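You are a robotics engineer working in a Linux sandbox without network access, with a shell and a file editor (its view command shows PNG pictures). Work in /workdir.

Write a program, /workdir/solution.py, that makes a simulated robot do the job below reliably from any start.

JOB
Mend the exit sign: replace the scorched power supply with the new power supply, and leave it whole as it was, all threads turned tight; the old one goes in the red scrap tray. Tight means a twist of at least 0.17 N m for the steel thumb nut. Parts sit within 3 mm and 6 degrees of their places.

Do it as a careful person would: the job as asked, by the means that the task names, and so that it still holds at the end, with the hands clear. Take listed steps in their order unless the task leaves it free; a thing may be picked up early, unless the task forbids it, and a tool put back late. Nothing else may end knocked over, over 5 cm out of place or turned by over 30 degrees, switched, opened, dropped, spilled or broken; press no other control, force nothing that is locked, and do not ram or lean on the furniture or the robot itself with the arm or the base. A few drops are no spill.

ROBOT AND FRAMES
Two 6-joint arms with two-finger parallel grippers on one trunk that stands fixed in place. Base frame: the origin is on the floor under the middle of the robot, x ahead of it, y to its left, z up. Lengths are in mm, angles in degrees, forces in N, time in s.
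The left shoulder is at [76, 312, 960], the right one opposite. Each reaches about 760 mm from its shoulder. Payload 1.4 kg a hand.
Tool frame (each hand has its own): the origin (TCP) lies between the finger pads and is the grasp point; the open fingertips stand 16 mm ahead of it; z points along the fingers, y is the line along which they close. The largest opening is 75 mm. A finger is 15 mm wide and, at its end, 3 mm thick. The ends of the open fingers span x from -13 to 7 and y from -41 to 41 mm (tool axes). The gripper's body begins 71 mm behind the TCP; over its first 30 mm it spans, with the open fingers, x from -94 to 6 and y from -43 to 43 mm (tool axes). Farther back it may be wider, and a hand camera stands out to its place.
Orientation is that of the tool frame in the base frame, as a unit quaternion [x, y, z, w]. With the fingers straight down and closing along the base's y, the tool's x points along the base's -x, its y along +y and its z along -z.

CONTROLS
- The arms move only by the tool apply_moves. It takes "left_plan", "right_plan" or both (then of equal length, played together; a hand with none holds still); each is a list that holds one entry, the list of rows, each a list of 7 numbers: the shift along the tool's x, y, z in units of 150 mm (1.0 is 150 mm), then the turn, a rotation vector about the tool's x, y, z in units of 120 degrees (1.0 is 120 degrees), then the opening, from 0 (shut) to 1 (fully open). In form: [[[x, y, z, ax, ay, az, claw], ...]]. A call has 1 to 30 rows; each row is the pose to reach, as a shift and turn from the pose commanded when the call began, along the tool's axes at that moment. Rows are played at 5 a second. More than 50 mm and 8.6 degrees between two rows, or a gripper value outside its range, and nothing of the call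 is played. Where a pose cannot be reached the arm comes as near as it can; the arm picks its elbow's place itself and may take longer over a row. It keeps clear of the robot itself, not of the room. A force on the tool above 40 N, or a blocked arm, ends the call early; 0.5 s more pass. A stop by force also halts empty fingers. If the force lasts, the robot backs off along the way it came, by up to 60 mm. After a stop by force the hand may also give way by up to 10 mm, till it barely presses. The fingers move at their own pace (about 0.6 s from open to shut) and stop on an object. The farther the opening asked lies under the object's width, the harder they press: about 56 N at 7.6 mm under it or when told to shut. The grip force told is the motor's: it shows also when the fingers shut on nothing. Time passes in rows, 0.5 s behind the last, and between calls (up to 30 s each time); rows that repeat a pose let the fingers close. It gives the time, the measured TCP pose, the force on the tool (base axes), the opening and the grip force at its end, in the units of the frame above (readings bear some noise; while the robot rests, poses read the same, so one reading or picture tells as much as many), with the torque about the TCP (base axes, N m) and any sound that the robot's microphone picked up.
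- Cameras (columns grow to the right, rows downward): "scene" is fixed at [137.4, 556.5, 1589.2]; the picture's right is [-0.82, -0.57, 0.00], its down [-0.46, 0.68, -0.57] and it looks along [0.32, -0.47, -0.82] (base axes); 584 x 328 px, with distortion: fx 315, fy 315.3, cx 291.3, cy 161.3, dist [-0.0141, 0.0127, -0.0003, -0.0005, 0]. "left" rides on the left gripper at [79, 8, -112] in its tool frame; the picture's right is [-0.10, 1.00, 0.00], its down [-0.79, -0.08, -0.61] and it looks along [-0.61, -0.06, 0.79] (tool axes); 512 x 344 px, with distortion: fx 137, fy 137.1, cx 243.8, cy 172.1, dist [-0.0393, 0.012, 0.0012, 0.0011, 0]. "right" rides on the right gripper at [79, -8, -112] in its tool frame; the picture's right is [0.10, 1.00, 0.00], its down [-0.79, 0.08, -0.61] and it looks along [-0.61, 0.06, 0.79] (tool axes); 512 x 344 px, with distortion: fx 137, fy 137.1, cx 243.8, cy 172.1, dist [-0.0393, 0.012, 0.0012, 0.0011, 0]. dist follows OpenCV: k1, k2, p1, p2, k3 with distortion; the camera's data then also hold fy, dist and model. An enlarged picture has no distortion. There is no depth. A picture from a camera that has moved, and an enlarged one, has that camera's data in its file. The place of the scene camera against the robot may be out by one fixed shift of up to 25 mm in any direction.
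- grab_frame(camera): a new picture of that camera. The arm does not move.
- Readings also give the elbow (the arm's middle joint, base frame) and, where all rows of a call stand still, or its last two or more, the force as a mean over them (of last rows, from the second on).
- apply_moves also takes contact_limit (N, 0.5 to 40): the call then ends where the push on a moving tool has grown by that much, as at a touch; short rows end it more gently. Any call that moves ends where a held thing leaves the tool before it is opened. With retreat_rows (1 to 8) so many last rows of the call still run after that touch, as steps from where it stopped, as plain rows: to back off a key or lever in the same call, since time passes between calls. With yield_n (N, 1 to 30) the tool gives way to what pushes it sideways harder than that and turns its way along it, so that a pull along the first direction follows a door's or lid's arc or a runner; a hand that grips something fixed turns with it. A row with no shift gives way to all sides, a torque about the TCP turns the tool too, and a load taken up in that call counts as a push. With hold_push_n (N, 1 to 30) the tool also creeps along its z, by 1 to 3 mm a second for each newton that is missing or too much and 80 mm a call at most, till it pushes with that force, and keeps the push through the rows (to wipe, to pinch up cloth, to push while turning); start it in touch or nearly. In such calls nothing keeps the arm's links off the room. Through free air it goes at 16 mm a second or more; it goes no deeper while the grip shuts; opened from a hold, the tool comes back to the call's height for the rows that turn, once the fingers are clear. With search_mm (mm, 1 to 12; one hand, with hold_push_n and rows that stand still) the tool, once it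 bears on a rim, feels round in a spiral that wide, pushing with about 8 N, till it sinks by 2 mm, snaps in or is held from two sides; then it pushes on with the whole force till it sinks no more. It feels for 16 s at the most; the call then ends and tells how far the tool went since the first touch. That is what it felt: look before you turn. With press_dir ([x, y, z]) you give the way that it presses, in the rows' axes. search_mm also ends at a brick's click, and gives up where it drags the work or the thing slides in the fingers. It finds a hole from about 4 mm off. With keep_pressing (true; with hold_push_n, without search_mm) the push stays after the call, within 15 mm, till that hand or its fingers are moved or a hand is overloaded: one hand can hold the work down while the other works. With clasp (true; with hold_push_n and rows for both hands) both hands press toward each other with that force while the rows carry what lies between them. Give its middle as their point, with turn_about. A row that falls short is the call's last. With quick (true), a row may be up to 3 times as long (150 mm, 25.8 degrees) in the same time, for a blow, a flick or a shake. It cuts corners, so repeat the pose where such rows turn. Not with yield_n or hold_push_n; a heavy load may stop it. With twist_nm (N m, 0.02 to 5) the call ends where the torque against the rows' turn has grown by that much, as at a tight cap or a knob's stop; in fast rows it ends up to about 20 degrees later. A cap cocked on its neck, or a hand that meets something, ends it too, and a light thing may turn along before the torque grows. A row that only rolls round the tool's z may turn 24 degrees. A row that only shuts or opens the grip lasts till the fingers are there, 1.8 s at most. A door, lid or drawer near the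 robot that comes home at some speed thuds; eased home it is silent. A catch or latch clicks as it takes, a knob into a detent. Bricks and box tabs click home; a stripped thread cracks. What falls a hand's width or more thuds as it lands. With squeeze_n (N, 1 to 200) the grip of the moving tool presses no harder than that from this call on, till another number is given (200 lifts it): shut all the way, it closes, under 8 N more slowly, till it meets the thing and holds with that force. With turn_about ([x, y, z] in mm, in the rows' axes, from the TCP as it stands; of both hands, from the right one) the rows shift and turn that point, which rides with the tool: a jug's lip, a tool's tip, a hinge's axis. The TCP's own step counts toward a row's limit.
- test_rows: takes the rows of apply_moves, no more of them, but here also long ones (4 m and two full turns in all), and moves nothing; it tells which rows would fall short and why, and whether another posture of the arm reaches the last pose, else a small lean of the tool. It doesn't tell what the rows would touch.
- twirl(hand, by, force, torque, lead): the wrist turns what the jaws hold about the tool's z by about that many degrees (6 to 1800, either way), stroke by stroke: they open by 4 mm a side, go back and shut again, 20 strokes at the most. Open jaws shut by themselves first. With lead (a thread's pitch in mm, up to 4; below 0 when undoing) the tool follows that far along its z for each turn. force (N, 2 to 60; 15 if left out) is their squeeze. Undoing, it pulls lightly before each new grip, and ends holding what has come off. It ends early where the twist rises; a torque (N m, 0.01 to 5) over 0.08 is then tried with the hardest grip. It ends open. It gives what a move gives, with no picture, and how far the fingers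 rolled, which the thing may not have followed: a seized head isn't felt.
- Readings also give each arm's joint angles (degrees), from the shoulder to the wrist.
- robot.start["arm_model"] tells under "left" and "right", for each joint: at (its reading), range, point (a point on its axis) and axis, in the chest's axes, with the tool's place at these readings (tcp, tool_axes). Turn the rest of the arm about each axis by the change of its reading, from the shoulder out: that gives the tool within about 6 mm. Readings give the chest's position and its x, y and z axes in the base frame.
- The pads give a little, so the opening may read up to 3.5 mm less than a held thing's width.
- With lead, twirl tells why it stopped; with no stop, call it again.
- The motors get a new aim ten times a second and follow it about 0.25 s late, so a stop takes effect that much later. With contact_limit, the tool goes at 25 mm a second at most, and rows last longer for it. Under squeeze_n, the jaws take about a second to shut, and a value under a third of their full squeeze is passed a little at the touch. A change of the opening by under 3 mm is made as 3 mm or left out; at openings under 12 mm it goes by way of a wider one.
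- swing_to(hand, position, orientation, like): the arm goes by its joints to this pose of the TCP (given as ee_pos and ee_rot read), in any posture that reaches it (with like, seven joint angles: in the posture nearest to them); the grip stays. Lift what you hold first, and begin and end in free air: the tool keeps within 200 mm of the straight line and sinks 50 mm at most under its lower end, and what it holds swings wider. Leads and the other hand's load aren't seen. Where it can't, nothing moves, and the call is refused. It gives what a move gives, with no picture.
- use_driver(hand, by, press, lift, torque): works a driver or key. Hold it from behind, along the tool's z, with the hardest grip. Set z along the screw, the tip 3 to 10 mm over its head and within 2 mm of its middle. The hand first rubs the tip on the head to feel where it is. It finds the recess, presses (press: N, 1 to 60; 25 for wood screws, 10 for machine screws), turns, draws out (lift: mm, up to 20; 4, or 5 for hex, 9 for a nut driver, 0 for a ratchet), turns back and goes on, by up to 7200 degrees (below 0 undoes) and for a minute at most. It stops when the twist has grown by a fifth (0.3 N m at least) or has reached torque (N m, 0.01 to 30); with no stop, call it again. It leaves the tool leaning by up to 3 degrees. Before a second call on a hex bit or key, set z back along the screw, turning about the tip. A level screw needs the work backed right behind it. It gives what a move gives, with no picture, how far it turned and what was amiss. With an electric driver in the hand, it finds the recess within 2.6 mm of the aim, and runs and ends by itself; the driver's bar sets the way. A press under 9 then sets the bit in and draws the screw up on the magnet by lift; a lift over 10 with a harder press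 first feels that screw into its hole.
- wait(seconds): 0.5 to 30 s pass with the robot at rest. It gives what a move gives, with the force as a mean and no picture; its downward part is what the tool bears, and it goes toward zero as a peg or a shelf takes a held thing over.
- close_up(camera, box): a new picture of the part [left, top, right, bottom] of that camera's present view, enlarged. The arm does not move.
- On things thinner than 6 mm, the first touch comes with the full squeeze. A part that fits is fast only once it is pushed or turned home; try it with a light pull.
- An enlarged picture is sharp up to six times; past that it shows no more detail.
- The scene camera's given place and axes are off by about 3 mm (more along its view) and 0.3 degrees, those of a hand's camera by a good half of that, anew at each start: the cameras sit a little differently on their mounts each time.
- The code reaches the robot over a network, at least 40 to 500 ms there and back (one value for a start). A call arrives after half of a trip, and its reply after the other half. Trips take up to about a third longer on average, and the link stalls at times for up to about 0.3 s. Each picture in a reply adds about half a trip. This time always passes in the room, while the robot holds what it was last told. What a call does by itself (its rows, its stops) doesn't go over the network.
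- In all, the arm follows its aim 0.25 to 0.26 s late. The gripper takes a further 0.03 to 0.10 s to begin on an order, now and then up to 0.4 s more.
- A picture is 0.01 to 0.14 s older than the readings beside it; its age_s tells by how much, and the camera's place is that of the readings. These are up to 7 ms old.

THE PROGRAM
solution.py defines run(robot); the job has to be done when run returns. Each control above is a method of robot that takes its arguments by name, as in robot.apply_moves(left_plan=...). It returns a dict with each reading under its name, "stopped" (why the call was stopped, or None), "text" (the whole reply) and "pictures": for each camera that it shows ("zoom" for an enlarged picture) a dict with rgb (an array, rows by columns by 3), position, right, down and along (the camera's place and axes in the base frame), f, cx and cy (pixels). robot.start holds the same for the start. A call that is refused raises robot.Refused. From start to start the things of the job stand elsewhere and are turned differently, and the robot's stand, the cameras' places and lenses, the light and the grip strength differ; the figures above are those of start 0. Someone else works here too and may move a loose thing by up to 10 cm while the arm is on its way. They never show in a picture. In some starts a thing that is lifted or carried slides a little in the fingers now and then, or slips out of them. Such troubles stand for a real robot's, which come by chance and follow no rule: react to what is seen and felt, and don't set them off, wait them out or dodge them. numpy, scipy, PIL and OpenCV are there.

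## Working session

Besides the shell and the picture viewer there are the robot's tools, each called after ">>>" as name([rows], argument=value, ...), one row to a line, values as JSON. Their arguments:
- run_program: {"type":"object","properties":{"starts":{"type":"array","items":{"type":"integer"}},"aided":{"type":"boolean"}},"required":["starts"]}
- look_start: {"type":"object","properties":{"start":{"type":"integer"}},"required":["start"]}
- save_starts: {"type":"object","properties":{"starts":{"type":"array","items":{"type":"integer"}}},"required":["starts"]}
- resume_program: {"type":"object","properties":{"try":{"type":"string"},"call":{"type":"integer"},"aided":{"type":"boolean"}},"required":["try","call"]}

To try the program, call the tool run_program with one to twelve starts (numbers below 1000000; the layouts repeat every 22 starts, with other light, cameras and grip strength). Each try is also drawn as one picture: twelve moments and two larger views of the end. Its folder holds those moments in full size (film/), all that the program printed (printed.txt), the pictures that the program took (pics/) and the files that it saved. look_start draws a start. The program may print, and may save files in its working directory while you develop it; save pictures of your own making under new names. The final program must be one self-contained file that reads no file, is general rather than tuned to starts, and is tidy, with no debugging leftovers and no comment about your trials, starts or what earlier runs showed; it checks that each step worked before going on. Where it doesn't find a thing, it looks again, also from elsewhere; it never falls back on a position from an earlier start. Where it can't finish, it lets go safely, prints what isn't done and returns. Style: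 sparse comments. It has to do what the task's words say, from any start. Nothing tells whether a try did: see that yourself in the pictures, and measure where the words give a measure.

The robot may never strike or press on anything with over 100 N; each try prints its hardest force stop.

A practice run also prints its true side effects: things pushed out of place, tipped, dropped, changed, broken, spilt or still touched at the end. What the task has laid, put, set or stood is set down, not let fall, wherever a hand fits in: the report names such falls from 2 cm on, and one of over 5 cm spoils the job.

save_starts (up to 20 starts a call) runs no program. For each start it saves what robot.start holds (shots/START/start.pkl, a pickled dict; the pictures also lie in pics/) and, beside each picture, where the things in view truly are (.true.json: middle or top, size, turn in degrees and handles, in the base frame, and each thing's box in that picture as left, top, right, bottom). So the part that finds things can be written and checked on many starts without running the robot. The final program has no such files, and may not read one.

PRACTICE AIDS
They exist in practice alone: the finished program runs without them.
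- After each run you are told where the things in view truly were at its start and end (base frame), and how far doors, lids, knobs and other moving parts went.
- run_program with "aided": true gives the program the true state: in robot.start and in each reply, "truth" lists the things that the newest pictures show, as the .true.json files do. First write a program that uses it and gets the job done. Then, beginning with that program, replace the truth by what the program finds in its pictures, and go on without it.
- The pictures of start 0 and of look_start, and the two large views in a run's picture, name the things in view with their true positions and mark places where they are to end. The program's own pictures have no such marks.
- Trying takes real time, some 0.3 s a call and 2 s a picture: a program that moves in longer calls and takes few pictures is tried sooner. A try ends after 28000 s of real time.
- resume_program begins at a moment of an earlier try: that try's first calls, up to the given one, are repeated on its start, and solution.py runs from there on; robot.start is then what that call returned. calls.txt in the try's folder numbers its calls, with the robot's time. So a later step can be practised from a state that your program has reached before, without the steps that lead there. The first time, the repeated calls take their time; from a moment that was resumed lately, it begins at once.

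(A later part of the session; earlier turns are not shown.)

View /workdir/tmp/m1.png

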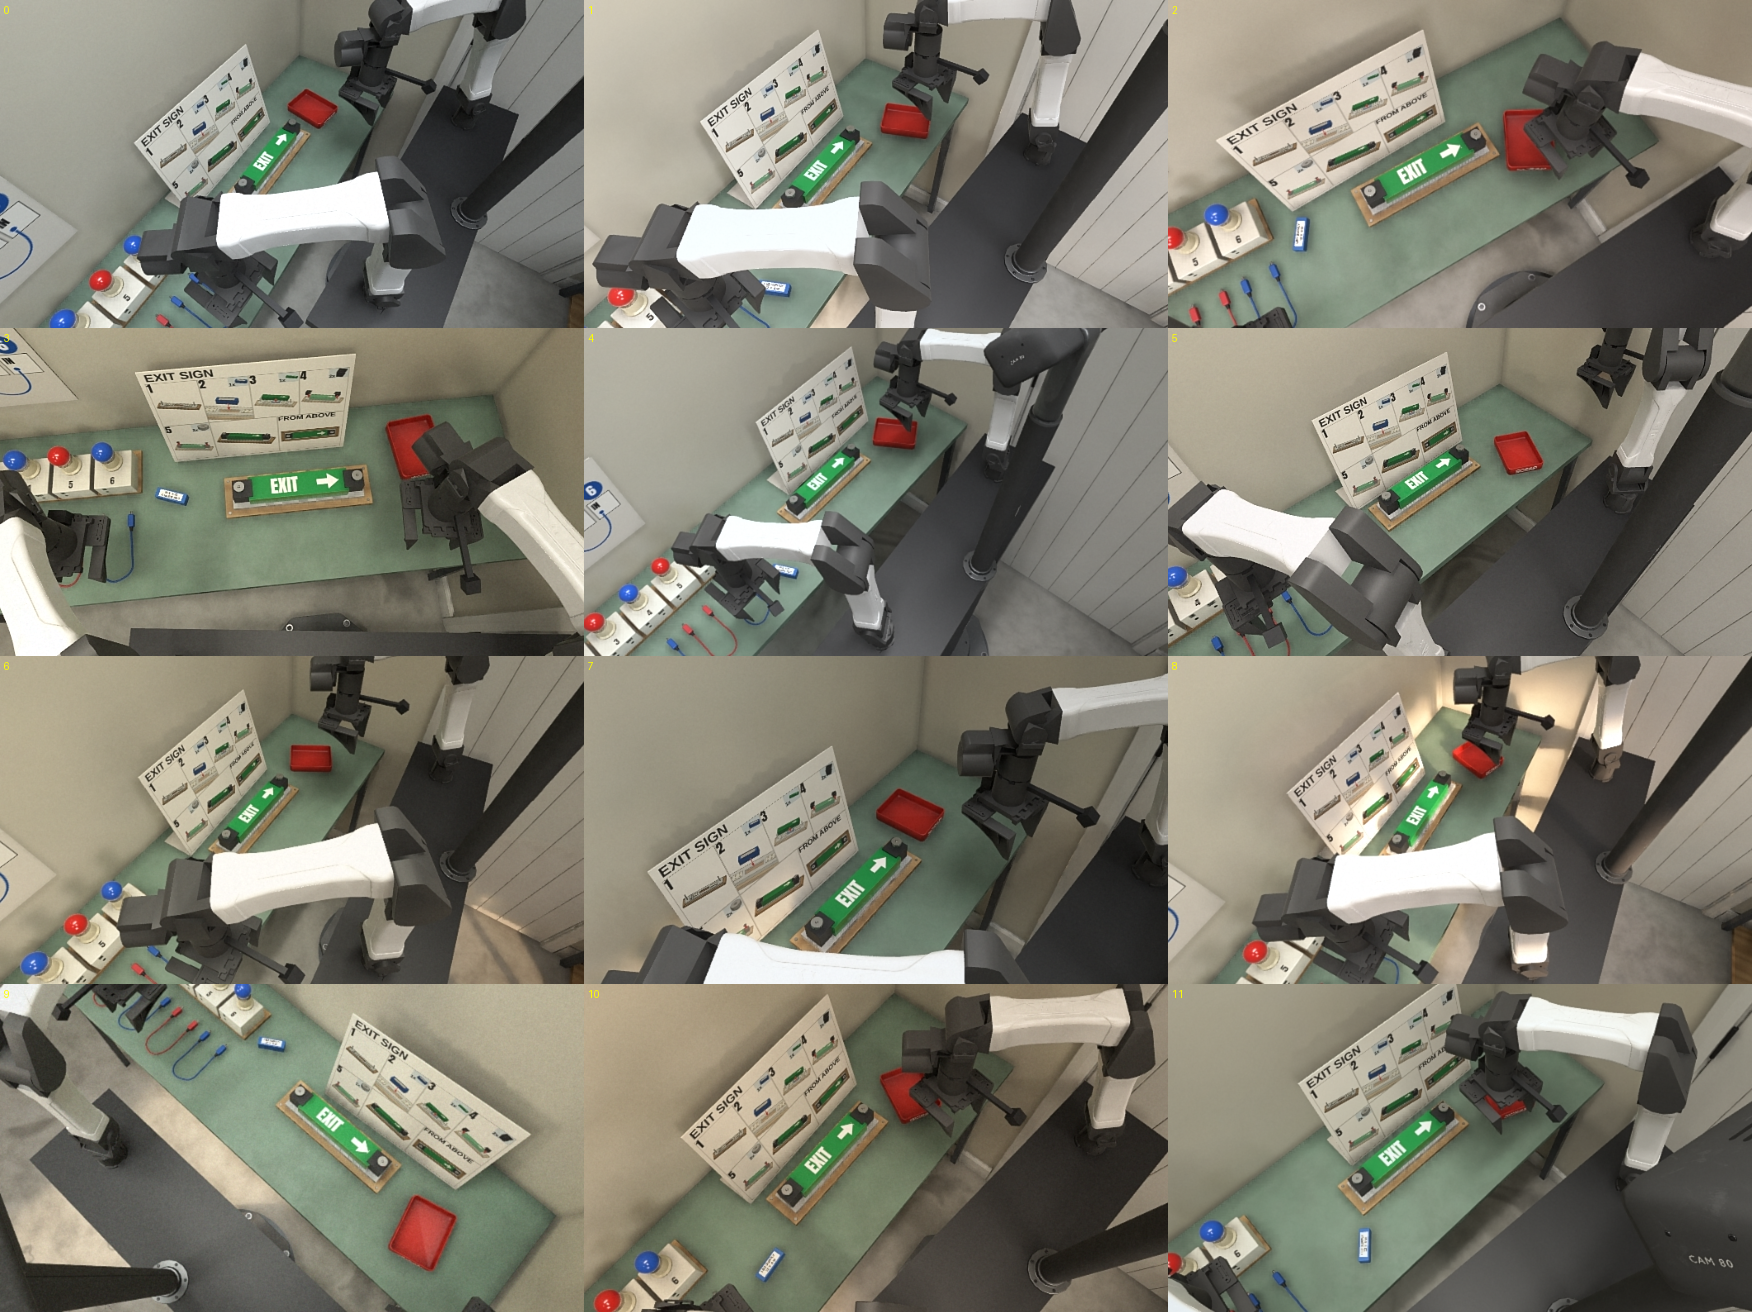

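View /workdir/tmp/m2.png

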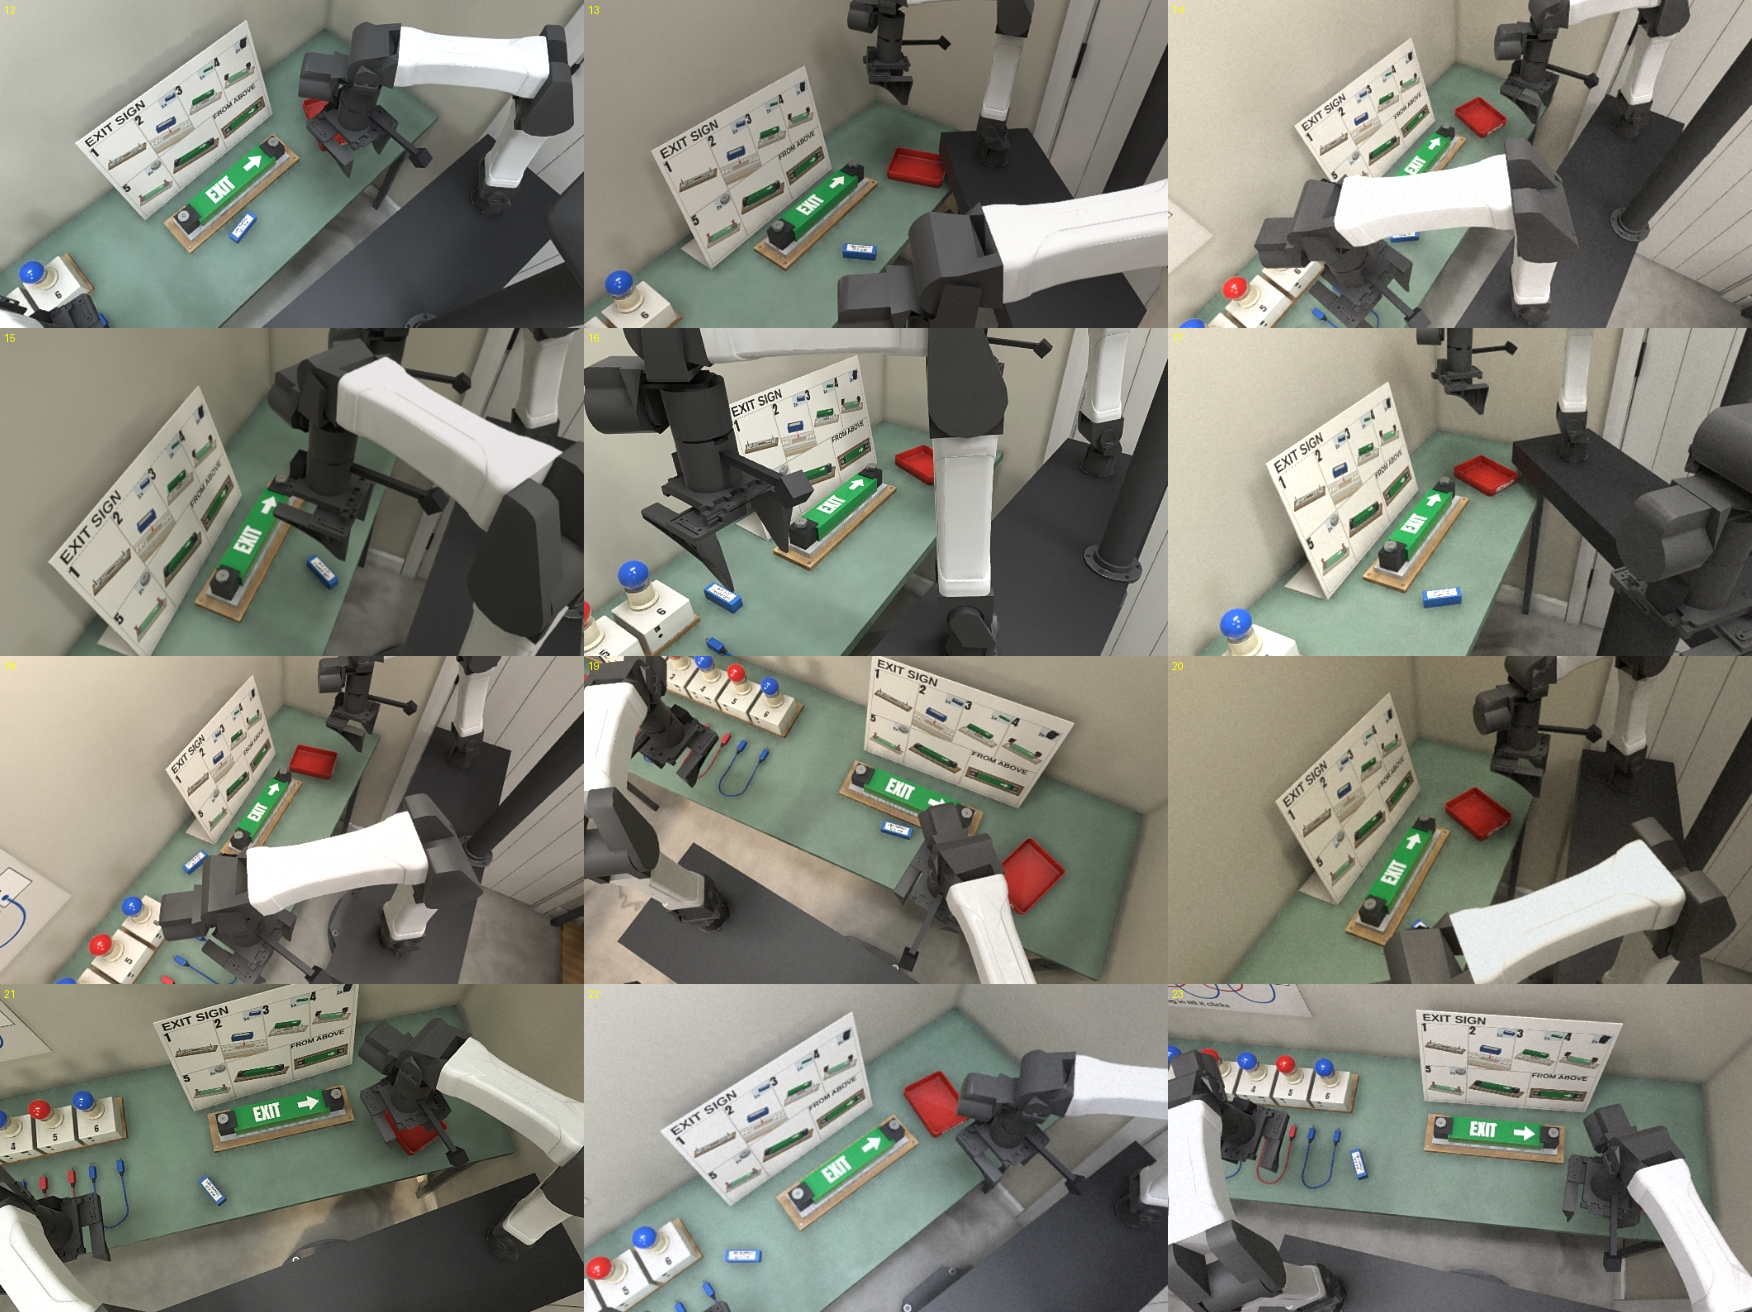

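```bash
cd /workdir; cat > solution.py <<'E'
import numpy as np
def proj(p,X):
    d=np.array(X)-p['position']
    return np.array([p['cx']+p['f']*(d@p['right'])/(d@p['along']),p['cy']+p['f']*(d@p['down'])/(d@p['along'])])
def run(robot):
    print(robot.start.get('truth'))
    for box in ([130,20,360,140],[150,45,255,100],[250,35,355,90],[160,85,280,135],[265,80,355,130],[220,130,300,190],[300,125,380,185],[145,150,200,185]):
        r=robot.close_up(camera='scene',box=box)
        p=r['pictures']['zoom']
        print({a:(b if a!='rgb' else b.shape) for a,b in p.items()}, r['time'])
    print(r.keys()); print(r['text'])
E
```

```text
(no output)
```

>>> run_program(starts=[3], aided=true)

```text
start 3: the program crashed; ended at 0 s after 1 calls; force stops 0; side effects: none; picture: runs/003_start3/film.png
truly, at the start (base frame, mm): green sign hood middle [484.0, 106.0, 790.0], turned -83.0 degrees; black end clamp middle [470.0, 233.0, 793.0], turned -83.0 degrees; black end clamp middle [499.0, -21.0, 793.0], turned 97.0 degrees; new power supply middle [465.0, 407.0, 758.0], turned 77.0 degrees; steel thumb nut middle [469.0, 239.0, 821.0], turned -83.0 degrees; steel thumb nut middle [500.0, -27.0, 821.0], turned -83.0 degrees; scrap tray top [601.0, -185.0, 750.0], turned -77.0 degrees; blue plug lead middle [315.0, 522.0, 749.0]; blue barrel plug middle [405.0, 499.0, 753.0], turned -83.0 degrees; red plug lead middle [302.0, 636.0, 749.0]; blue barrel plug middle [397.0, 565.0, 753.0], turned -83.0 degrees; red barrel plug middle [392.0, 613.0, 753.0], turned -83.0 degrees; red barrel plug middle [384.0, 679.0, 753.0], turned -83.0 degrees; red scrap tray middle [601.0, -185.0, 761.0], turned -77.0 degrees
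truly, at the end (base frame, mm): green sign hood middle [484.0, 106.0, 790.0], turned -83.0 degrees; black end clamp middle [470.0, 233.0, 793.0], turned -83.0 degrees; black end clamp middle [499.0, -21.0, 793.0], turned 97.0 degrees; new power supply middle [465.0, 407.0, 758.0], turned 77.0 degrees; steel thumb nut middle [469.0, 239.0, 821.0], turned -83.0 degrees; steel thumb nut middle [500.0, -27.0, 821.0], turned -83.0 degrees; scrap tray top [601.0, -185.0, 750.0], turned -77.0 degrees; blue plug lead middle [315.0, 522.0, 749.0]; blue barrel plug middle [405.0, 499.0, 753.0], turned -83.0 degrees; red plug lead middle [302.0, 636.0, 749.0]; blue barrel plug middle [397.0, 565.0, 753.0], turned -83.0 degrees; red barrel plug middle [392.0, 613.0, 753.0], turned -83.0 degrees; red barrel plug middle [384.0, 679.0, 753.0], turned -83.0 degrees; red scrap tray middle [601.0, -185.0, 761.0], turned -77.0 degrees
ign hood', 'centre': [484.0, 106.0, 790.0], 'size': [230.0, 56.0, 36.0], 'yaw': -83.0, 'tilt': 0, 'foot_top_z': [772.0, 808.0]}, {'name': 'black end clamp', 'centre': [470.0, 233.0, 793.0], 'size': [46.0, 42.0, 41.0], 'yaw': -83.0, 'tilt': 0, 'foot_top_z': [772.0, 813.0]}, {'name': 'black end clamp', 'centre': [499.0, -21.0, 793.0], 'size': [46.0, 42.0, 41.0], 'yaw': 97.0, 'tilt': 0, 'foot_top_z': [772.0, 813.0]}, {'name': 'new power supply', 'centre': [465.0, 407.0, 758.0], 'size': [74.0, 24.0, 24.0], 'yaw': 77.0, 'tilt': 0, 'foot_top_z': [746.0, 770.0]}, {'name': 'steel thumb nut', 'centre': [469.0, 239.0, 821.0], 'size': [25.0, 25.0, 15.0], 'yaw': -83.0, 'tilt': 0, 'foot_top_z': [813.0, 828.0]}, {'name': 'steel thumb nut', 'centre': [500.0, -27.0, 821.0], 'size': [25.0, 25.0, 15.0], 'yaw': -83.0, 'tilt': 0, 'foot_top_z': [813.0, 828.0]}, {'name': 'scrap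 tray', 'top': [601.0, -185.0, 750.0], 'size': [109.0, 144.0], 'yaw': -77.0}, {'name': 'blue plug lead', 'centre': [315.0, 522.0, 749.0], 'corners': [[375.0, 562.0, 753.0], [268.0, 540.0, 748.0], [282.0, 490.0, 748.0], [382.0, 497.0, 753.0]], 'top_z': 753.0}, {'name': 'blue barrel plug', 'centre': [405.0, 499.0, 753.0], 'size': [14.0, 14.0, 50.0], 'yaw': -83.0, 'tilt': 90, 'foot_top_z': [746.0, 760.0]}, {'name': 'red plug lead', 'centre': [302.0, 636.0, 749.0], 'corners': [[361.0, 676.0, 753.0], [259.0, 657.0, 748.0], [262.0, 610.0, 748.0], [369.0, 611.0, 753.0]], 'top_z': 753.0}, {'name': 'blue barrel plug', 'centre': [397.0, 565.0, 753.0], 'size': [14.0, 14.0, 50.0], 'yaw': -83.0, 'tilt': 90, 'foot_top_z': [746.0, 760.0]}, {'name': 'red barrel plug', 'centre': [392.0, 613.0, 753.0], 'size': [14.0, 14.0, 50.0], 'yaw': -83.0, 'tilt': 90, 'foot_top_z': [746.0, 760.0]}, {'name': 'red barrel plug', 'centre': [384.0, 679.0, 753.0], 'size': [14.0, 14.0, 50.0], 'yaw': -83.0, 'tilt': 90, 'foot_top_z': [746.0, 760.0]}, {'name': 'red scrap tray', 'centre': [601.0, -185.0, 761.0], 'size': [115.0, 150.0, 30.0], 'yaw': -77.0, 'tilt': 0, 'foot_top_z': [746.0, 776.0]}]
Traceback (most recent call last):
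  File "solution.py", line 10, in run
    print({a:(b if a!='rgb' else b.shape) for a,b in p.items()}, r['time'])
                                                                 ~^^^^^^^^
KeyError: 'time'
```

```bash
cd /workdir; cat > solution.py <<'E'
import numpy as np
def run(robot):
    for box in ([130,20,360,140],[150,45,255,100],[250,35,355,90],[160,85,280,135],[265,80,355,130],[220,130,300,190],[300,125,380,185],[145,150,200,185]):
        r=robot.close_up(camera='scene',box=box)
        p=r['pictures']['zoom']
    print({a:(b if a!='rgb' else b.shape) for a,b in p.items()})
    print(r.keys()); print(r['text'])
E
```

```text
(no output)
```

>>> run_program(starts=[3], aided=true)

```text
start 3: the program ran to its end; ended at 1 s after 8 calls; force stops 0; side effects: none; picture: runs/004_start3/film.png
truly, at the start (base frame, mm): green sign hood middle [484.0, 106.0, 790.0], turned -83.0 degrees; black end clamp middle [470.0, 233.0, 793.0], turned -83.0 degrees; black end clamp middle [499.0, -21.0, 793.0], turned 97.0 degrees; new power supply middle [465.0, 407.0, 758.0], turned 77.0 degrees; steel thumb nut middle [469.0, 239.0, 821.0], turned -83.0 degrees; steel thumb nut middle [500.0, -27.0, 821.0], turned -83.0 degrees; scrap tray top [601.0, -185.0, 750.0], turned -77.0 degrees; blue plug lead middle [315.0, 522.0, 749.0]; blue barrel plug middle [405.0, 499.0, 753.0], turned -83.0 degrees; red plug lead middle [302.0, 636.0, 749.0]; blue barrel plug middle [397.0, 565.0, 753.0], turned -83.0 degrees; red barrel plug middle [392.0, 613.0, 753.0], turned -83.0 degrees; red barrel plug middle [384.0, 679.0, 753.0], turned -83.0 degrees; red scrap tray middle [601.0, -185.0, 761.0], turned -77.0 degrees
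truly, at the end (base frame, mm): green sign hood middle [484.0, 106.0, 790.0], turned -83.0 degrees; black end clamp middle [470.0, 233.0, 793.0], turned -83.0 degrees; black end clamp middle [499.0, -21.0, 793.0], turned 97.0 degrees; new power supply middle [465.0, 407.0, 758.0], turned 77.0 degrees; steel thumb nut middle [469.0, 239.0, 821.0], turned -83.0 degrees; steel thumb nut middle [500.0, -27.0, 821.0], turned -83.0 degrees; scrap tray top [601.0, -185.0, 750.0], turned -77.0 degrees; blue plug lead middle [315.0, 522.0, 749.0]; blue barrel plug middle [405.0, 499.0, 753.0], turned -83.0 degrees; red plug lead middle [302.0, 636.0, 749.0]; blue barrel plug middle [397.0, 565.0, 753.0], turned -83.0 degrees; red barrel plug middle [392.0, 613.0, 753.0], turned -83.0 degrees; red barrel plug middle [384.0, 679.0, 753.0], turned -83.0 degrees; red scrap tray middle [601.0, -185.0, 761.0], turned -77.0 degrees
{'position': array([ 169.2,  134.4, 1758.8]), 'right': array([ 0.0169, -0.9999,  0.    ]), 'down': array([-0.9502, -0.0161, -0.3111]), 'along': array([ 0.3111,  0.0053, -0.9504]), 'f': 4091.3, 'cx': 1403.0, 'cy': 105.1, 'age_s': 0.08, 'rgb': (327, 584, 3)}
dict_keys(['stopped', 'text', '9.35 times; it has an f, cx and cy of its own', 'truth', 'pictures'])
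9.35 times; it has an f, cx and cy of its own
```

```bash
cd /workdir; ls -R runs/004_start3 | head -40; cat > mt.py <<'E'
import sys
from PIL import Image, ImageDraw
out=sys.argv[1]; n=int(sys.argv[2]); sc=float(sys.argv[3])
ims=[]
for f in sys.argv[4:]:
    im=Image.open(f).convert('RGB')
    if sc!=1: im=im.resize((int(im.size[0]*sc),int(im.size[1]*sc)),Image.LANCZOS)
    ImageDraw.Draw(im).text((4,4),'/'.join(f.split('/')[1:]).replace('pics/',''),fill=(255,0,255)); ims.append(im)
w=max(i.size[0] for i in ims);h=max(i.size[1] for i in ims)
M=Image.new('RGB',(w*n,h*((len(ims)+n-1)//n)))
for k,im in enumerate(ims): M.paste(im,((k%n)*w,(k//n)*h))
M.save(out)
E
python3 mt.py tmp/m1.png 3 1 runs/004_start3/pics/*zoom*.png
```

```text
runs/004_start3:
calls.txt
film
film.png
pics
printed.txt
solution.py

runs/004_start3/film:
00_0s.png
01_0s.png
02_0s.png
03_0s.png
04_0s.png
05_0s.png
06_1s.png
07_1s.png
08_1s.png
09_1s.png
10_1s.png
11_1s.png

runs/004_start3/pics:
000_left.json
000_left.png
000_right.json
000_right.png
000_scene.json
000_scene.png
001_zoom.json
001_zoom.png
002_zoom.json
002_zoom.png
003_zoom.json
003_zoom.png
004_zoom.json
004_zoom.png
005_zoom.json
005_zoom.png
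006_zoom.json
```

View /workdir/tmp/m1.png

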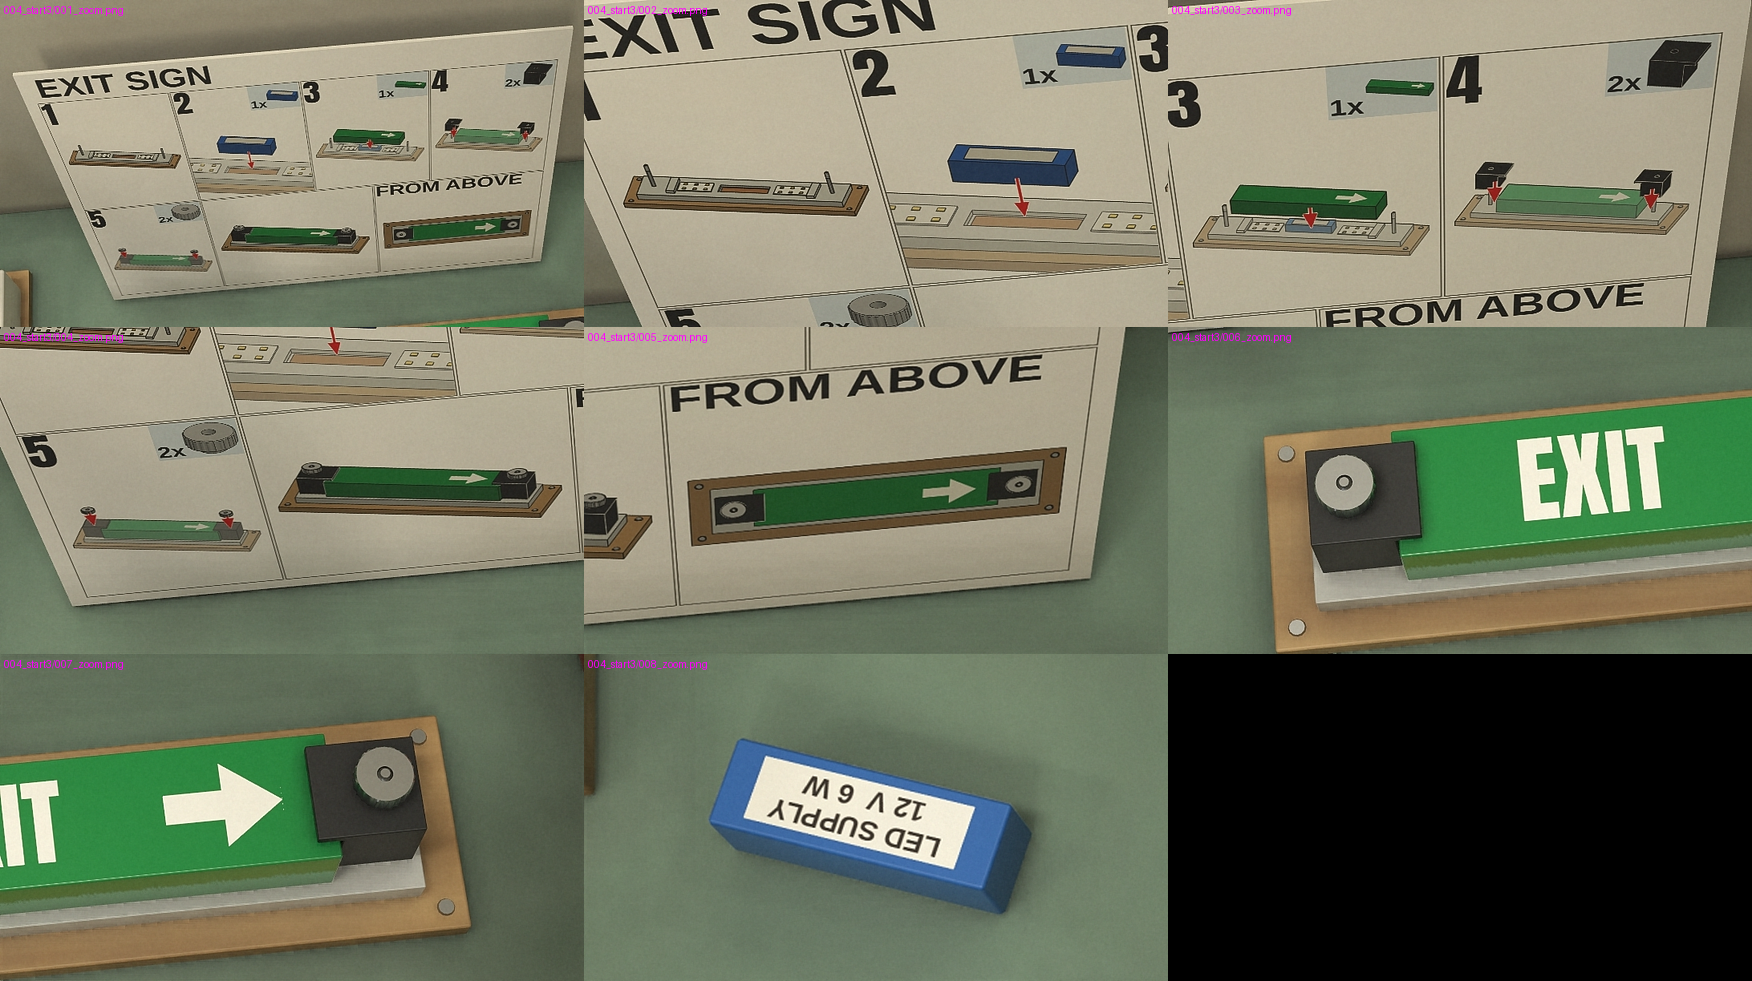

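```bash
cd /workdir; cat > lib0.py <<'E'
import numpy as np, pickle
from scipy.spatial.transform import Rotation as Rot
def Rz(a): return Rot.from_euler('z',a,degrees=True).as_matrix()
DOWN=np.diag([-1.,1,-1])
class Arm:
    def __init__(s,robot,name):
        s.r=robot;s.n=name;s.last=robot.start
        s.p=np.array(robot.start[name+'_ee_pos']);s.R=Rot.from_quat(robot.start[name+'_ee_rot']).as_matrix();s.g=1.0
    def meas(s): return np.array(s.last[s.n+'_ee_pos']),Rot.from_quat(s.last[s.n+'_ee_rot']).as_matrix()
    def show(s,tag=''):
        p,R=s.meas();L=s.last
        print(tag,s.n,'t',L['time'],'pos',p.round(1),'err',(p-s.p).round(1),'rerr',Rot.from_matrix(R@s.R.T).as_rotvec(degrees=True).round(2),'F',L[s.n+'_contact_force'],'T',L[s.n+'_wrist_torque'],'w',L[s.n+'_width'],L[s.n+'_grasp_force'],L['stopped'])
    def go(s,p=None,R=None,g=None,step=30,hold=0,**kw):
        p=s.p if p is None else np.array(p,float);R=s.R if R is None else R;g=s.g if g is None else g
        d=s.R.T@(p-s.p);w=Rot.from_matrix(s.R.T@R).as_rotvec(degrees=True)
        n=int(max(1,np.ceil(np.linalg.norm(d)/step),np.ceil(np.linalg.norm(w)/8)))
        rows=[[*(d*k/n/150),*(w*k/n/120),g] for k in range(1,n+1)]
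        rows+= [rows[-1]]*hold
        s.last=s.r.apply_moves(**{s.n+'_plan':[[[float(x) for x in r] for r in rows]]},**kw)
        s.p,s.R,s.g=p,R,g
        s.show()
        return s.last
E
cat lib0.py > solution.py; cat >> solution.py <<'E'
def run(robot):
    L=Arm(robot,'left')
    nut=np.array([469.,239,821]);R=Rz(7)@DOWN
    r=L.go(nut+[-40,0,150],R)
    print(r.keys(),r['pictures'].keys());print(r['text'])
    def pics():
        r=robot.grab_frame(camera='left')
        robot.close_up(camera='scene',box=[170,110,330,200])
        return r
    r=pics();print(r.keys());print(r['text'])
    L.go(nut+[0,0,80]);pics()
    L.go(nut+[0,0,40]);pics()
    robot.close_up(camera='left',box=[180,110,320,204])
    for k in range(6): L.go(L.p+[1,0,0])
    for k in range(6): L.go(L.p+[-2,0,0])
    for k in range(6): L.go(L.p+[0,2,0])
    for k in range(6): L.go(L.p+[0,-2,0])
    for k in range(6): L.go(L.p+[0,0,2])
    for k in range(6): L.go(L.p+[0,0,-2])
    L.go(g=0);pics()
    robot.close_up(camera='left',box=[180,110,320,204])
    r=robot.test_rows(left_plan=[[[0,0,0.1,0,0,0.5,1]]]);print(r['text'])
E
```

```text
(no output)
```

>>> run_program(starts=[3], aided=true)

```text
start 3: the program ran to its end; ended at 38 s after 51 calls; force stops 0; side effects: none; picture: runs/005_start3/film.png
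truly, at the start (base frame, mm): green sign hood middle [484.0, 106.0, 790.0], turned -83.0 degrees; black end clamp middle [470.0, 233.0, 793.0], turned -83.0 degrees; black end clamp middle [499.0, -21.0, 793.0], turned 97.0 degrees; new power supply middle [465.0, 407.0, 758.0], turned 77.0 degrees; steel thumb nut middle [469.0, 239.0, 821.0], turned -83.0 degrees; steel thumb nut middle [500.0, -27.0, 821.0], turned -83.0 degrees; scrap tray top [601.0, -185.0, 750.0], turned -77.0 degrees; blue plug lead middle [315.0, 522.0, 749.0]; blue barrel plug middle [405.0, 499.0, 753.0], turned -83.0 degrees; red plug lead middle [302.0, 636.0, 749.0]; blue barrel plug middle [397.0, 565.0, 753.0], turned -83.0 degrees; red barrel plug middle [392.0, 613.0, 753.0], turned -83.0 degrees; red barrel plug middle [384.0, 679.0, 753.0], turned -83.0 degrees; red scrap tray middle [601.0, -185.0, 761.0], turned -77.0 degrees
truly, at the end (base frame, mm): green sign hood middle [484.0, 106.0, 790.0], turned -83.0 degrees; black end clamp middle [470.0, 233.0, 793.0], turned -83.0 degrees; black end clamp middle [499.0, -21.0, 793.0], turned 97.0 degrees; new power supply middle [465.0, 407.0, 758.0], turned 77.0 degrees; steel thumb nut middle [469.0, 239.0, 821.0], turned -83.0 degrees; steel thumb nut middle [500.0, -27.0, 821.0], turned -83.0 degrees; scrap tray top [601.0, -185.0, 750.0], turned -77.0 degrees; exit sign leaflet middle [633.0, 208.0, 895.0], turned -84.0 degrees; blue barrel plug middle [405.0, 499.0, 753.0], turned -83.0 degrees; blue plug lead middle [315.0, 522.0, 749.0]; blue barrel plug middle [397.0, 565.0, 753.0], turned -83.0 degrees; red scrap tray middle [601.0, -185.0, 761.0], turned -77.0 degrees; red barrel plug middle [392.0, 613.0, 753.0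], turned -83.0 degrees; red plug lead middle [302.0, 636.0, 749.0]
5 -5. ] rerr [ 0.05  1.04 -0.12] F [2.0, -0.5, 0.5] T [-0.01, -0.02, 0.0] w 75.0 0.0 None
 left t 23.7 pos [461.  246.3 856.1] err [-2.   1.3 -4.9] rerr [ 0.06  0.92 -0.23] F [4.0, -0.6, 0.4] T [-0.04, 0.0, -0.05] w 75.0 0.1 None
 left t 24.5 pos [460.6 245.3 856. ] err [-2.4  2.3 -5. ] rerr [ 0.05  1.04 -0.23] F [1.4, -0.4, -0.9] T [0.01, -0.01, -0.05] w 75.0 0.1 None
 left t 25.4 pos [460.7 243.3 856.2] err [-2.3  2.3 -4.8] rerr [ 0.06  0.92 -0.23] F [0.7, 0.2, -1.4] T [0.0, -0.01, -0.03] w 75.0 0.0 None
 left t 26.2 pos [460.6 241.4 856.5] err [-2.4  2.4 -4.5] rerr [ 0.06  0.92 -0.35] F [-0.2, 0.2, -0.9] T [-0.03, 0.0, -0.04] w 75.0 0.0 None
 left t 27.0 pos [461.4 241.2 857.3] err [-1.6  2.2 -5.7] rerr [ 0.07  0.81 -0.35] F [-0.7, 0.8, -0.8] T [0.03, -0.05, -0.03] w 75.0 0.0 None
 left t 27.8 pos [461.5 241.1 858.4] err [-1.5  2.1 -6.6] rerr [ 0.07  0.81 -0.35] F [-0.3, 1.4, -0.9] T [-0.02, 0.0, -0.02] w 75.0 0.1 None
 left t 28.6 pos [461.2 241.3 860.1] err [-1.8  2.3 -6.9] rerr [ 0.06  0.92 -0.35] F [1.1, 0.5, -1.3] T [-0.01, -0.06, -0.06] w 75.0 0.1 None
 left t 29.5 pos [461.  240.7 860.8] err [-2.   1.7 -8.2] rerr [ 0.05  1.04 -0.35] F [-0.5, 0.4, -1.2] T [-0.04, -0.06, -0.01] w 75.0 0.0 None
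 left t 30.3 pos [460.4 240.5 862.1] err [-2.6  1.5 -8.9] rerr [ 0.16  1.16 -0.35] F [-2.6, -0.4, -1.6] T [-0.03, 0.0, -0.03] w 75.0 0.0 None
 left t 31.1 pos [461.2 240.4 864.2] err [-1.8  1.4 -8.8] rerr [ 0.06  0.92 -0.23] F [3.7, 1.4, -1.3] T [-0.03, 0.02, -0.03] w 75.0 0.0 None
 left t 31.9 pos [461.6 240.4 864.7] err [-1.4  1.4 -6.3] rerr [ 0.07  0.81 -0.23] F [4.4, 0.4, -0.4] T [0.0, -0.03, -0.03] w 75.0 0.1 None
 left t 32.8 pos [460.7 240.5 863.8] err [-2.3  1.5 -5.2] rerr [ 0.06  0.92 -0.23] F [0.6, 0.7, 0.2] T [-0.06, 0.02, -0.03] w 75.0 0.1 None
 left t 33.6 pos [460.9 240.5 862.8] err [-2.1  1.5 -4.2] rerr [ 0.07  0.81 -0.23] F [3.2, -0.2, 1.2] T [0.0, 0.05, -0.06] w 75.0 0.0 None
 left t 34.4 pos [461.3 240.5 862.5] err [-1.7  1.5 -2.5] rerr [-0.03  0.57 -0.23] F [3.1, 0.7, -0.2] T [0.01, 0.02, -0.03] w 75.0 0.1 None
 left t 35.2 pos [462.6 240.  861.6] err [-0.4  1.  -1.4] rerr [ 0.09  0.46 -0.35] F [2.7, 0.2, -0.3] T [0.0, 0.05, -0.01] w 75.0 0.1 None
 left t 36.1 pos [462.2 240.3 860.2] err [-0.8  1.3 -0.8] rerr [ 0.09  0.46 -0.35] F [1.7, 0.4, 0.4] T [0.02, 0.03, -0.04] w 75.0 0.1 None
 left t 37.3 pos [461.5 240.3 857.8] err [-1.5  1.3 -3.2] rerr [0.09 0.46 0.11] F [0.7, 0.6, -0.4] T [0.05, 0.03, -0.01] w 0.0 45.5 None
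every row is in reach
```

```bash
cd /workdir; head -52 runs/005_start3/printed.txt | cut -c1-420; head -8 runs/005_start3/calls.txt | cut -c1-200; python3 mt.py tmp/m1.png 3 1 $(ls runs/005_start3/pics/*.png | grep -v 000_)
```

```text
 left t 2.8 pos [428.3 241.2 972.1] err [-0.7  2.2  1.1] rerr [ 0.02 -0.34 -0.35] F [-5.9, 0.7, -1.8] T [0.01, -0.04, -0.05] w 75.0 0.1 None
dict_keys(['stopped', 'text', 'time', 'left_ee_pos', 'left_ee_rot', 'left_contact_force', 'left_wrist_torque', 'left_width', 'left_grasp_force', 'left_joint angles', 'left_elbow', 'right_ee_pos', 'right_ee_rot', 'right_contact_force', 'right_wrist_torque', 'right_width', 'right_grasp_force', 'right_joint angles', 'right_elbow', "left joints allow a turn about the tool's z of", 'chest position', 'chest axes', 'truth',
time: 2.8
left_ee_pos: [428.3, 241.2, 972.1]
left_ee_rot: [-0.058, 0.998, 0.0, 0.003]
left_contact_force: [-5.9, 0.7, -1.8]
left_wrist_torque: [0.01, -0.04, -0.05]
left_width: 75.0
left_grasp_force: 0.1
left_joint angles: [7.4, 32.9, 0.0, 63.7, 83.0, 90.1, 14.2]
left_elbow: [222.0, 278.9, 1181.9]
right_ee_pos: [309.3, -122.6, 998.5]
right_ee_rot: [-0.001, 1.0, 0.005, 0.0]
right_contact_force: [-1.0, -0.1, -0.4]
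right_wrist_torque: [0.02, 0.0, 0.02]
right_width: 75.0
right_grasp_force: 0.0
right_joint angles: [30.9, 15.5, 0.0, 82.7, 81.5, 89.5, 30.9]
right_elbow: [138.0, -252.9, 1214.0]
left joints allow a turn about the tool's z of: [140.0, -100.0]
chest position: [0.1, -0.0, 960.0]
chest axes: [[1.0, 0.0, 0.0], [0.0, 1.0, 0.0], [0.0, 0.0, 1.0]]
dict_keys(['stopped', 'text', 'taken', 'truth', 'pictures'])
taken
 left t 4.4 pos [465.  239.  901.9] err [-4.   0.   0.9] rerr [ 0.    0.   -0.12] F [1.3, 0.1, 0.4] T [-0.01, 0.0, 0.03] w 75.0 0.0 None
 left t 5.8 pos [470.2 237.5 865.4] err [ 1.2 -1.5  4.4] rerr [-0.08 -0.58 -0.23] F [2.6, -0.2, 1.5] T [-0.01, 0.06, 0.02] w 75.0 0.1 None
 left t 7.1 pos [469.8 237.9 865. ] err [-0.2 -1.1  4. ] rerr [-0.09 -0.46 -0.12] F [-2.7, -1.2, -0.3] T [0.0, -0.01, -0.01] w 75.0 0.1 None
 left t 7.9 pos [469.2 237.9 863.6] err [-1.8 -1.1  2.6] rerr [-0.09 -0.35 -0.12] F [-2.5, -0.7, 0.3] T [0.02, 0.02, -0.02] w 75.0 0.0 None
 left t 8.8 pos [470.9 238.  862.3] err [-1.1 -1.   1.3] rerr [-0.09 -0.35 -0.12] F [-4.0, -0.3, -0.3] T [-0.03, 0.01, -0.01] w 75.0 0.1 None
 left t 9.6 pos [472.2 237.6 863.4] err [-0.8 -1.4  2.4] rerr [-0.09 -0.46 -0.12] F [-3.5, 0.1, -1.5] T [-0.03, -0.04, 0.0] w 75.0 0.0 None
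 left t 10.4 pos [473.5 237.6 863.2] err [-0.5 -1.4  2.2] rerr [ 0.03 -0.46 -0.12] F [-3.7, -0.1, 0.5] T [-0.02, -0.02, 0.01] w 75.0 0.1 None
 left t 11.2 pos [473.8 237.5 863.1] err [-1.2 -1.5  2.1] rerr [ 0.03 -0.46 -0.12] F [-3.8, 0.6, -0.7] T [-0.01, -0.03, 0.01] w 75.0 0.1 None
 left t 12.1 pos [474.  237.8 863.1] err [ 1.  -1.2  2.1] rerr [ 0.03 -0.46 -0.12] F [-2.1, -1.2, 1.1] T [-0.01, -0.02, 0.02] w 75.0 0.0 None
 left t 12.9 pos [471.8 237.9 861.4] err [ 0.8 -1.1  0.4] rerr [ 0.01 -0.11 -0.12] F [3.4, 0.2, 1.0] T [0.03, 0.04, 0.03] w 75.0 0.1 None
 left t 13.7 pos [467.5 238.6 857.7] err [-1.5 -0.4 -3.3] rerr [ 0.07  0.69 -0.12] F [2.8, -0.8, 0.5] T [0.03, 0.01, 0.06] w 75.0 0.2 None
 left t 14.5 pos [465.4 238.  856.2] err [-1.6 -1.  -4.8] rerr [ 0.06  0.92 -0.23] F [1.4, 0.1, -0.8] T [0.02, 0.0, 0.0] w 75.0 0.0 None
 left t 15.3 pos [463.2 238.7 856.2] err [-1.8 -0.3 -4.8] rerr [ 0.06  0.92 -0.23] F [3.7, -1.1, -0.9] T [-0.02, 0.02, 0.02] w 75.0 0.1 None
 left t 16.2 pos [461.1 238.7 856.9] err [-1.9 -0.3 -4.1] rerr [ 0.05  1.04 -0.23] F [4.2, -0.3, -0.5] T [0.01, 0.06, 0.02] w 75.0 0.0 None
 left t 17.0 pos [461.  239.4 856.8] err [-2.  -1.6 -4.2] rerr [ 0.05  1.04 -0.12] F [2.4, -0.3, 0.3] T [0.0, 0.03, 0.02] w 75.0 0.0 None
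 left t 17.8 pos [461.5 240.7 856.8] err [-1.5 -2.3 -4.2] rerr [ 0.05  1.04 -0.12] F [2.3, -1.9, 0.4] T [-0.02, 0.0, 0.07] w 75.0 0.0 None
 left t 18.6 pos [461.8 243.1 856.2] err [-1.2 -1.9 -4.8] rerr [ 0.05  1.04 -0.  ] F [4.2, -1.0, -0.1] T [0.0, 0.05, 0.0] w 75.0 0.0 None
 left t 19.5 pos [461.9 244.7 856.2] err [-1.1 -2.3 -4.8] rerr [ 0.06  0.92 -0.  ] F [3.5, -1.4, -0.3] T [-0.03, 0.07, 0.02] w 75.0 0.1 None
 left t 20.4 pos [460.8 246.9 855.6] err [-2.2 -2.1 -5.4] rerr [ 0.05  1.04 -0.  ] F [-0.2, -0.3, 0.3] T [-0.03, -0.02, 0.04] w 75.0 0.1 None
 left t 21.2 pos [460.9 248.4 855.9] err [-2.1 -2.6 -5.1] rerr [ 0.05  1.04 -0.  ] F [1.8, 0.1, -0.2] T [0.02, 0.04, 0.01] w 75.0 0.1 None
 left t 22.1 pos [460.9 248.2 855.9] err [-2.1 -0.8 -5.1] rerr [ 0.05  1.04 -0.  ] F [3.2, -0.9, 0.0] T [0.03, 0.0, 0.03] w 75.0 0.0 None
 left t 22.9 pos [461.1 247.5 856. ] err [-1.9  0.5 -5. ] rerr [ 0.05  1.04 -0.12] F [2.0, -0.5, 0.5] T [-0.01, -0.02, 0.0] w 75.0 0.0 None
 left t 23.7 pos [461.  246.3 856.1] err [-2.   1.3 -4.9] rerr [ 0.06  0.92 -0.23] F [4.0, -0.6, 0.4] T [-0.04, 0.0, -0.05] w 75.0 0.1 None
 left t 24.5 pos [460.6 245.3 856. ] err [-2.4  2.3 -5. ] rerr [ 0.05  1.04 -0.23] F [1.4, -0.4, -0.9] T [0.01, -0.01, -0.05] w 75.0 0.1 None
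 left t 25.4 pos [460.7 243.3 856.2] err [-2.3  2.3 -4.8] rerr [ 0.06  0.92 -0.23] F [0.7, 0.2, -1.4] T [0.0, -0.01, -0.03] w 75.0 0.0 None
 left t 26.2 pos [460.6 241.4 856.5] err [-2.4  2.4 -4.5] rerr [ 0.06  0.92 -0.35] F [-0.2, 0.2, -0.9] T [-0.03, 0.0, -0.04] w 75.0 0.0 None
 left t 27.0 pos [461.4 241.2 857.3] err [-1.6  2.2 -5.7] rerr [ 0.07  0.81 -0.35] F [-0.7, 0.8, -0.8] T [0.03, -0.05, -0.03] w 75.0 0.0 None
 left t 27.8 pos [461.5 241.1 858.4] err [-1.5  2.1 -6.6] rerr [ 0.07  0.81 -0.35] F [-0.3, 1.4, -0.9] T [-0.02, 0.0, -0.02] w 75.0 0.1 None
1 2.8 s apply_moves
2 2.9 s grab_frame
3 3.1 s close_up
4 4.4 s apply_moves
5 4.5 s grab_frame
6 4.7 s close_up
7 5.8 s apply_moves
8 5.9 s grab_frame
```

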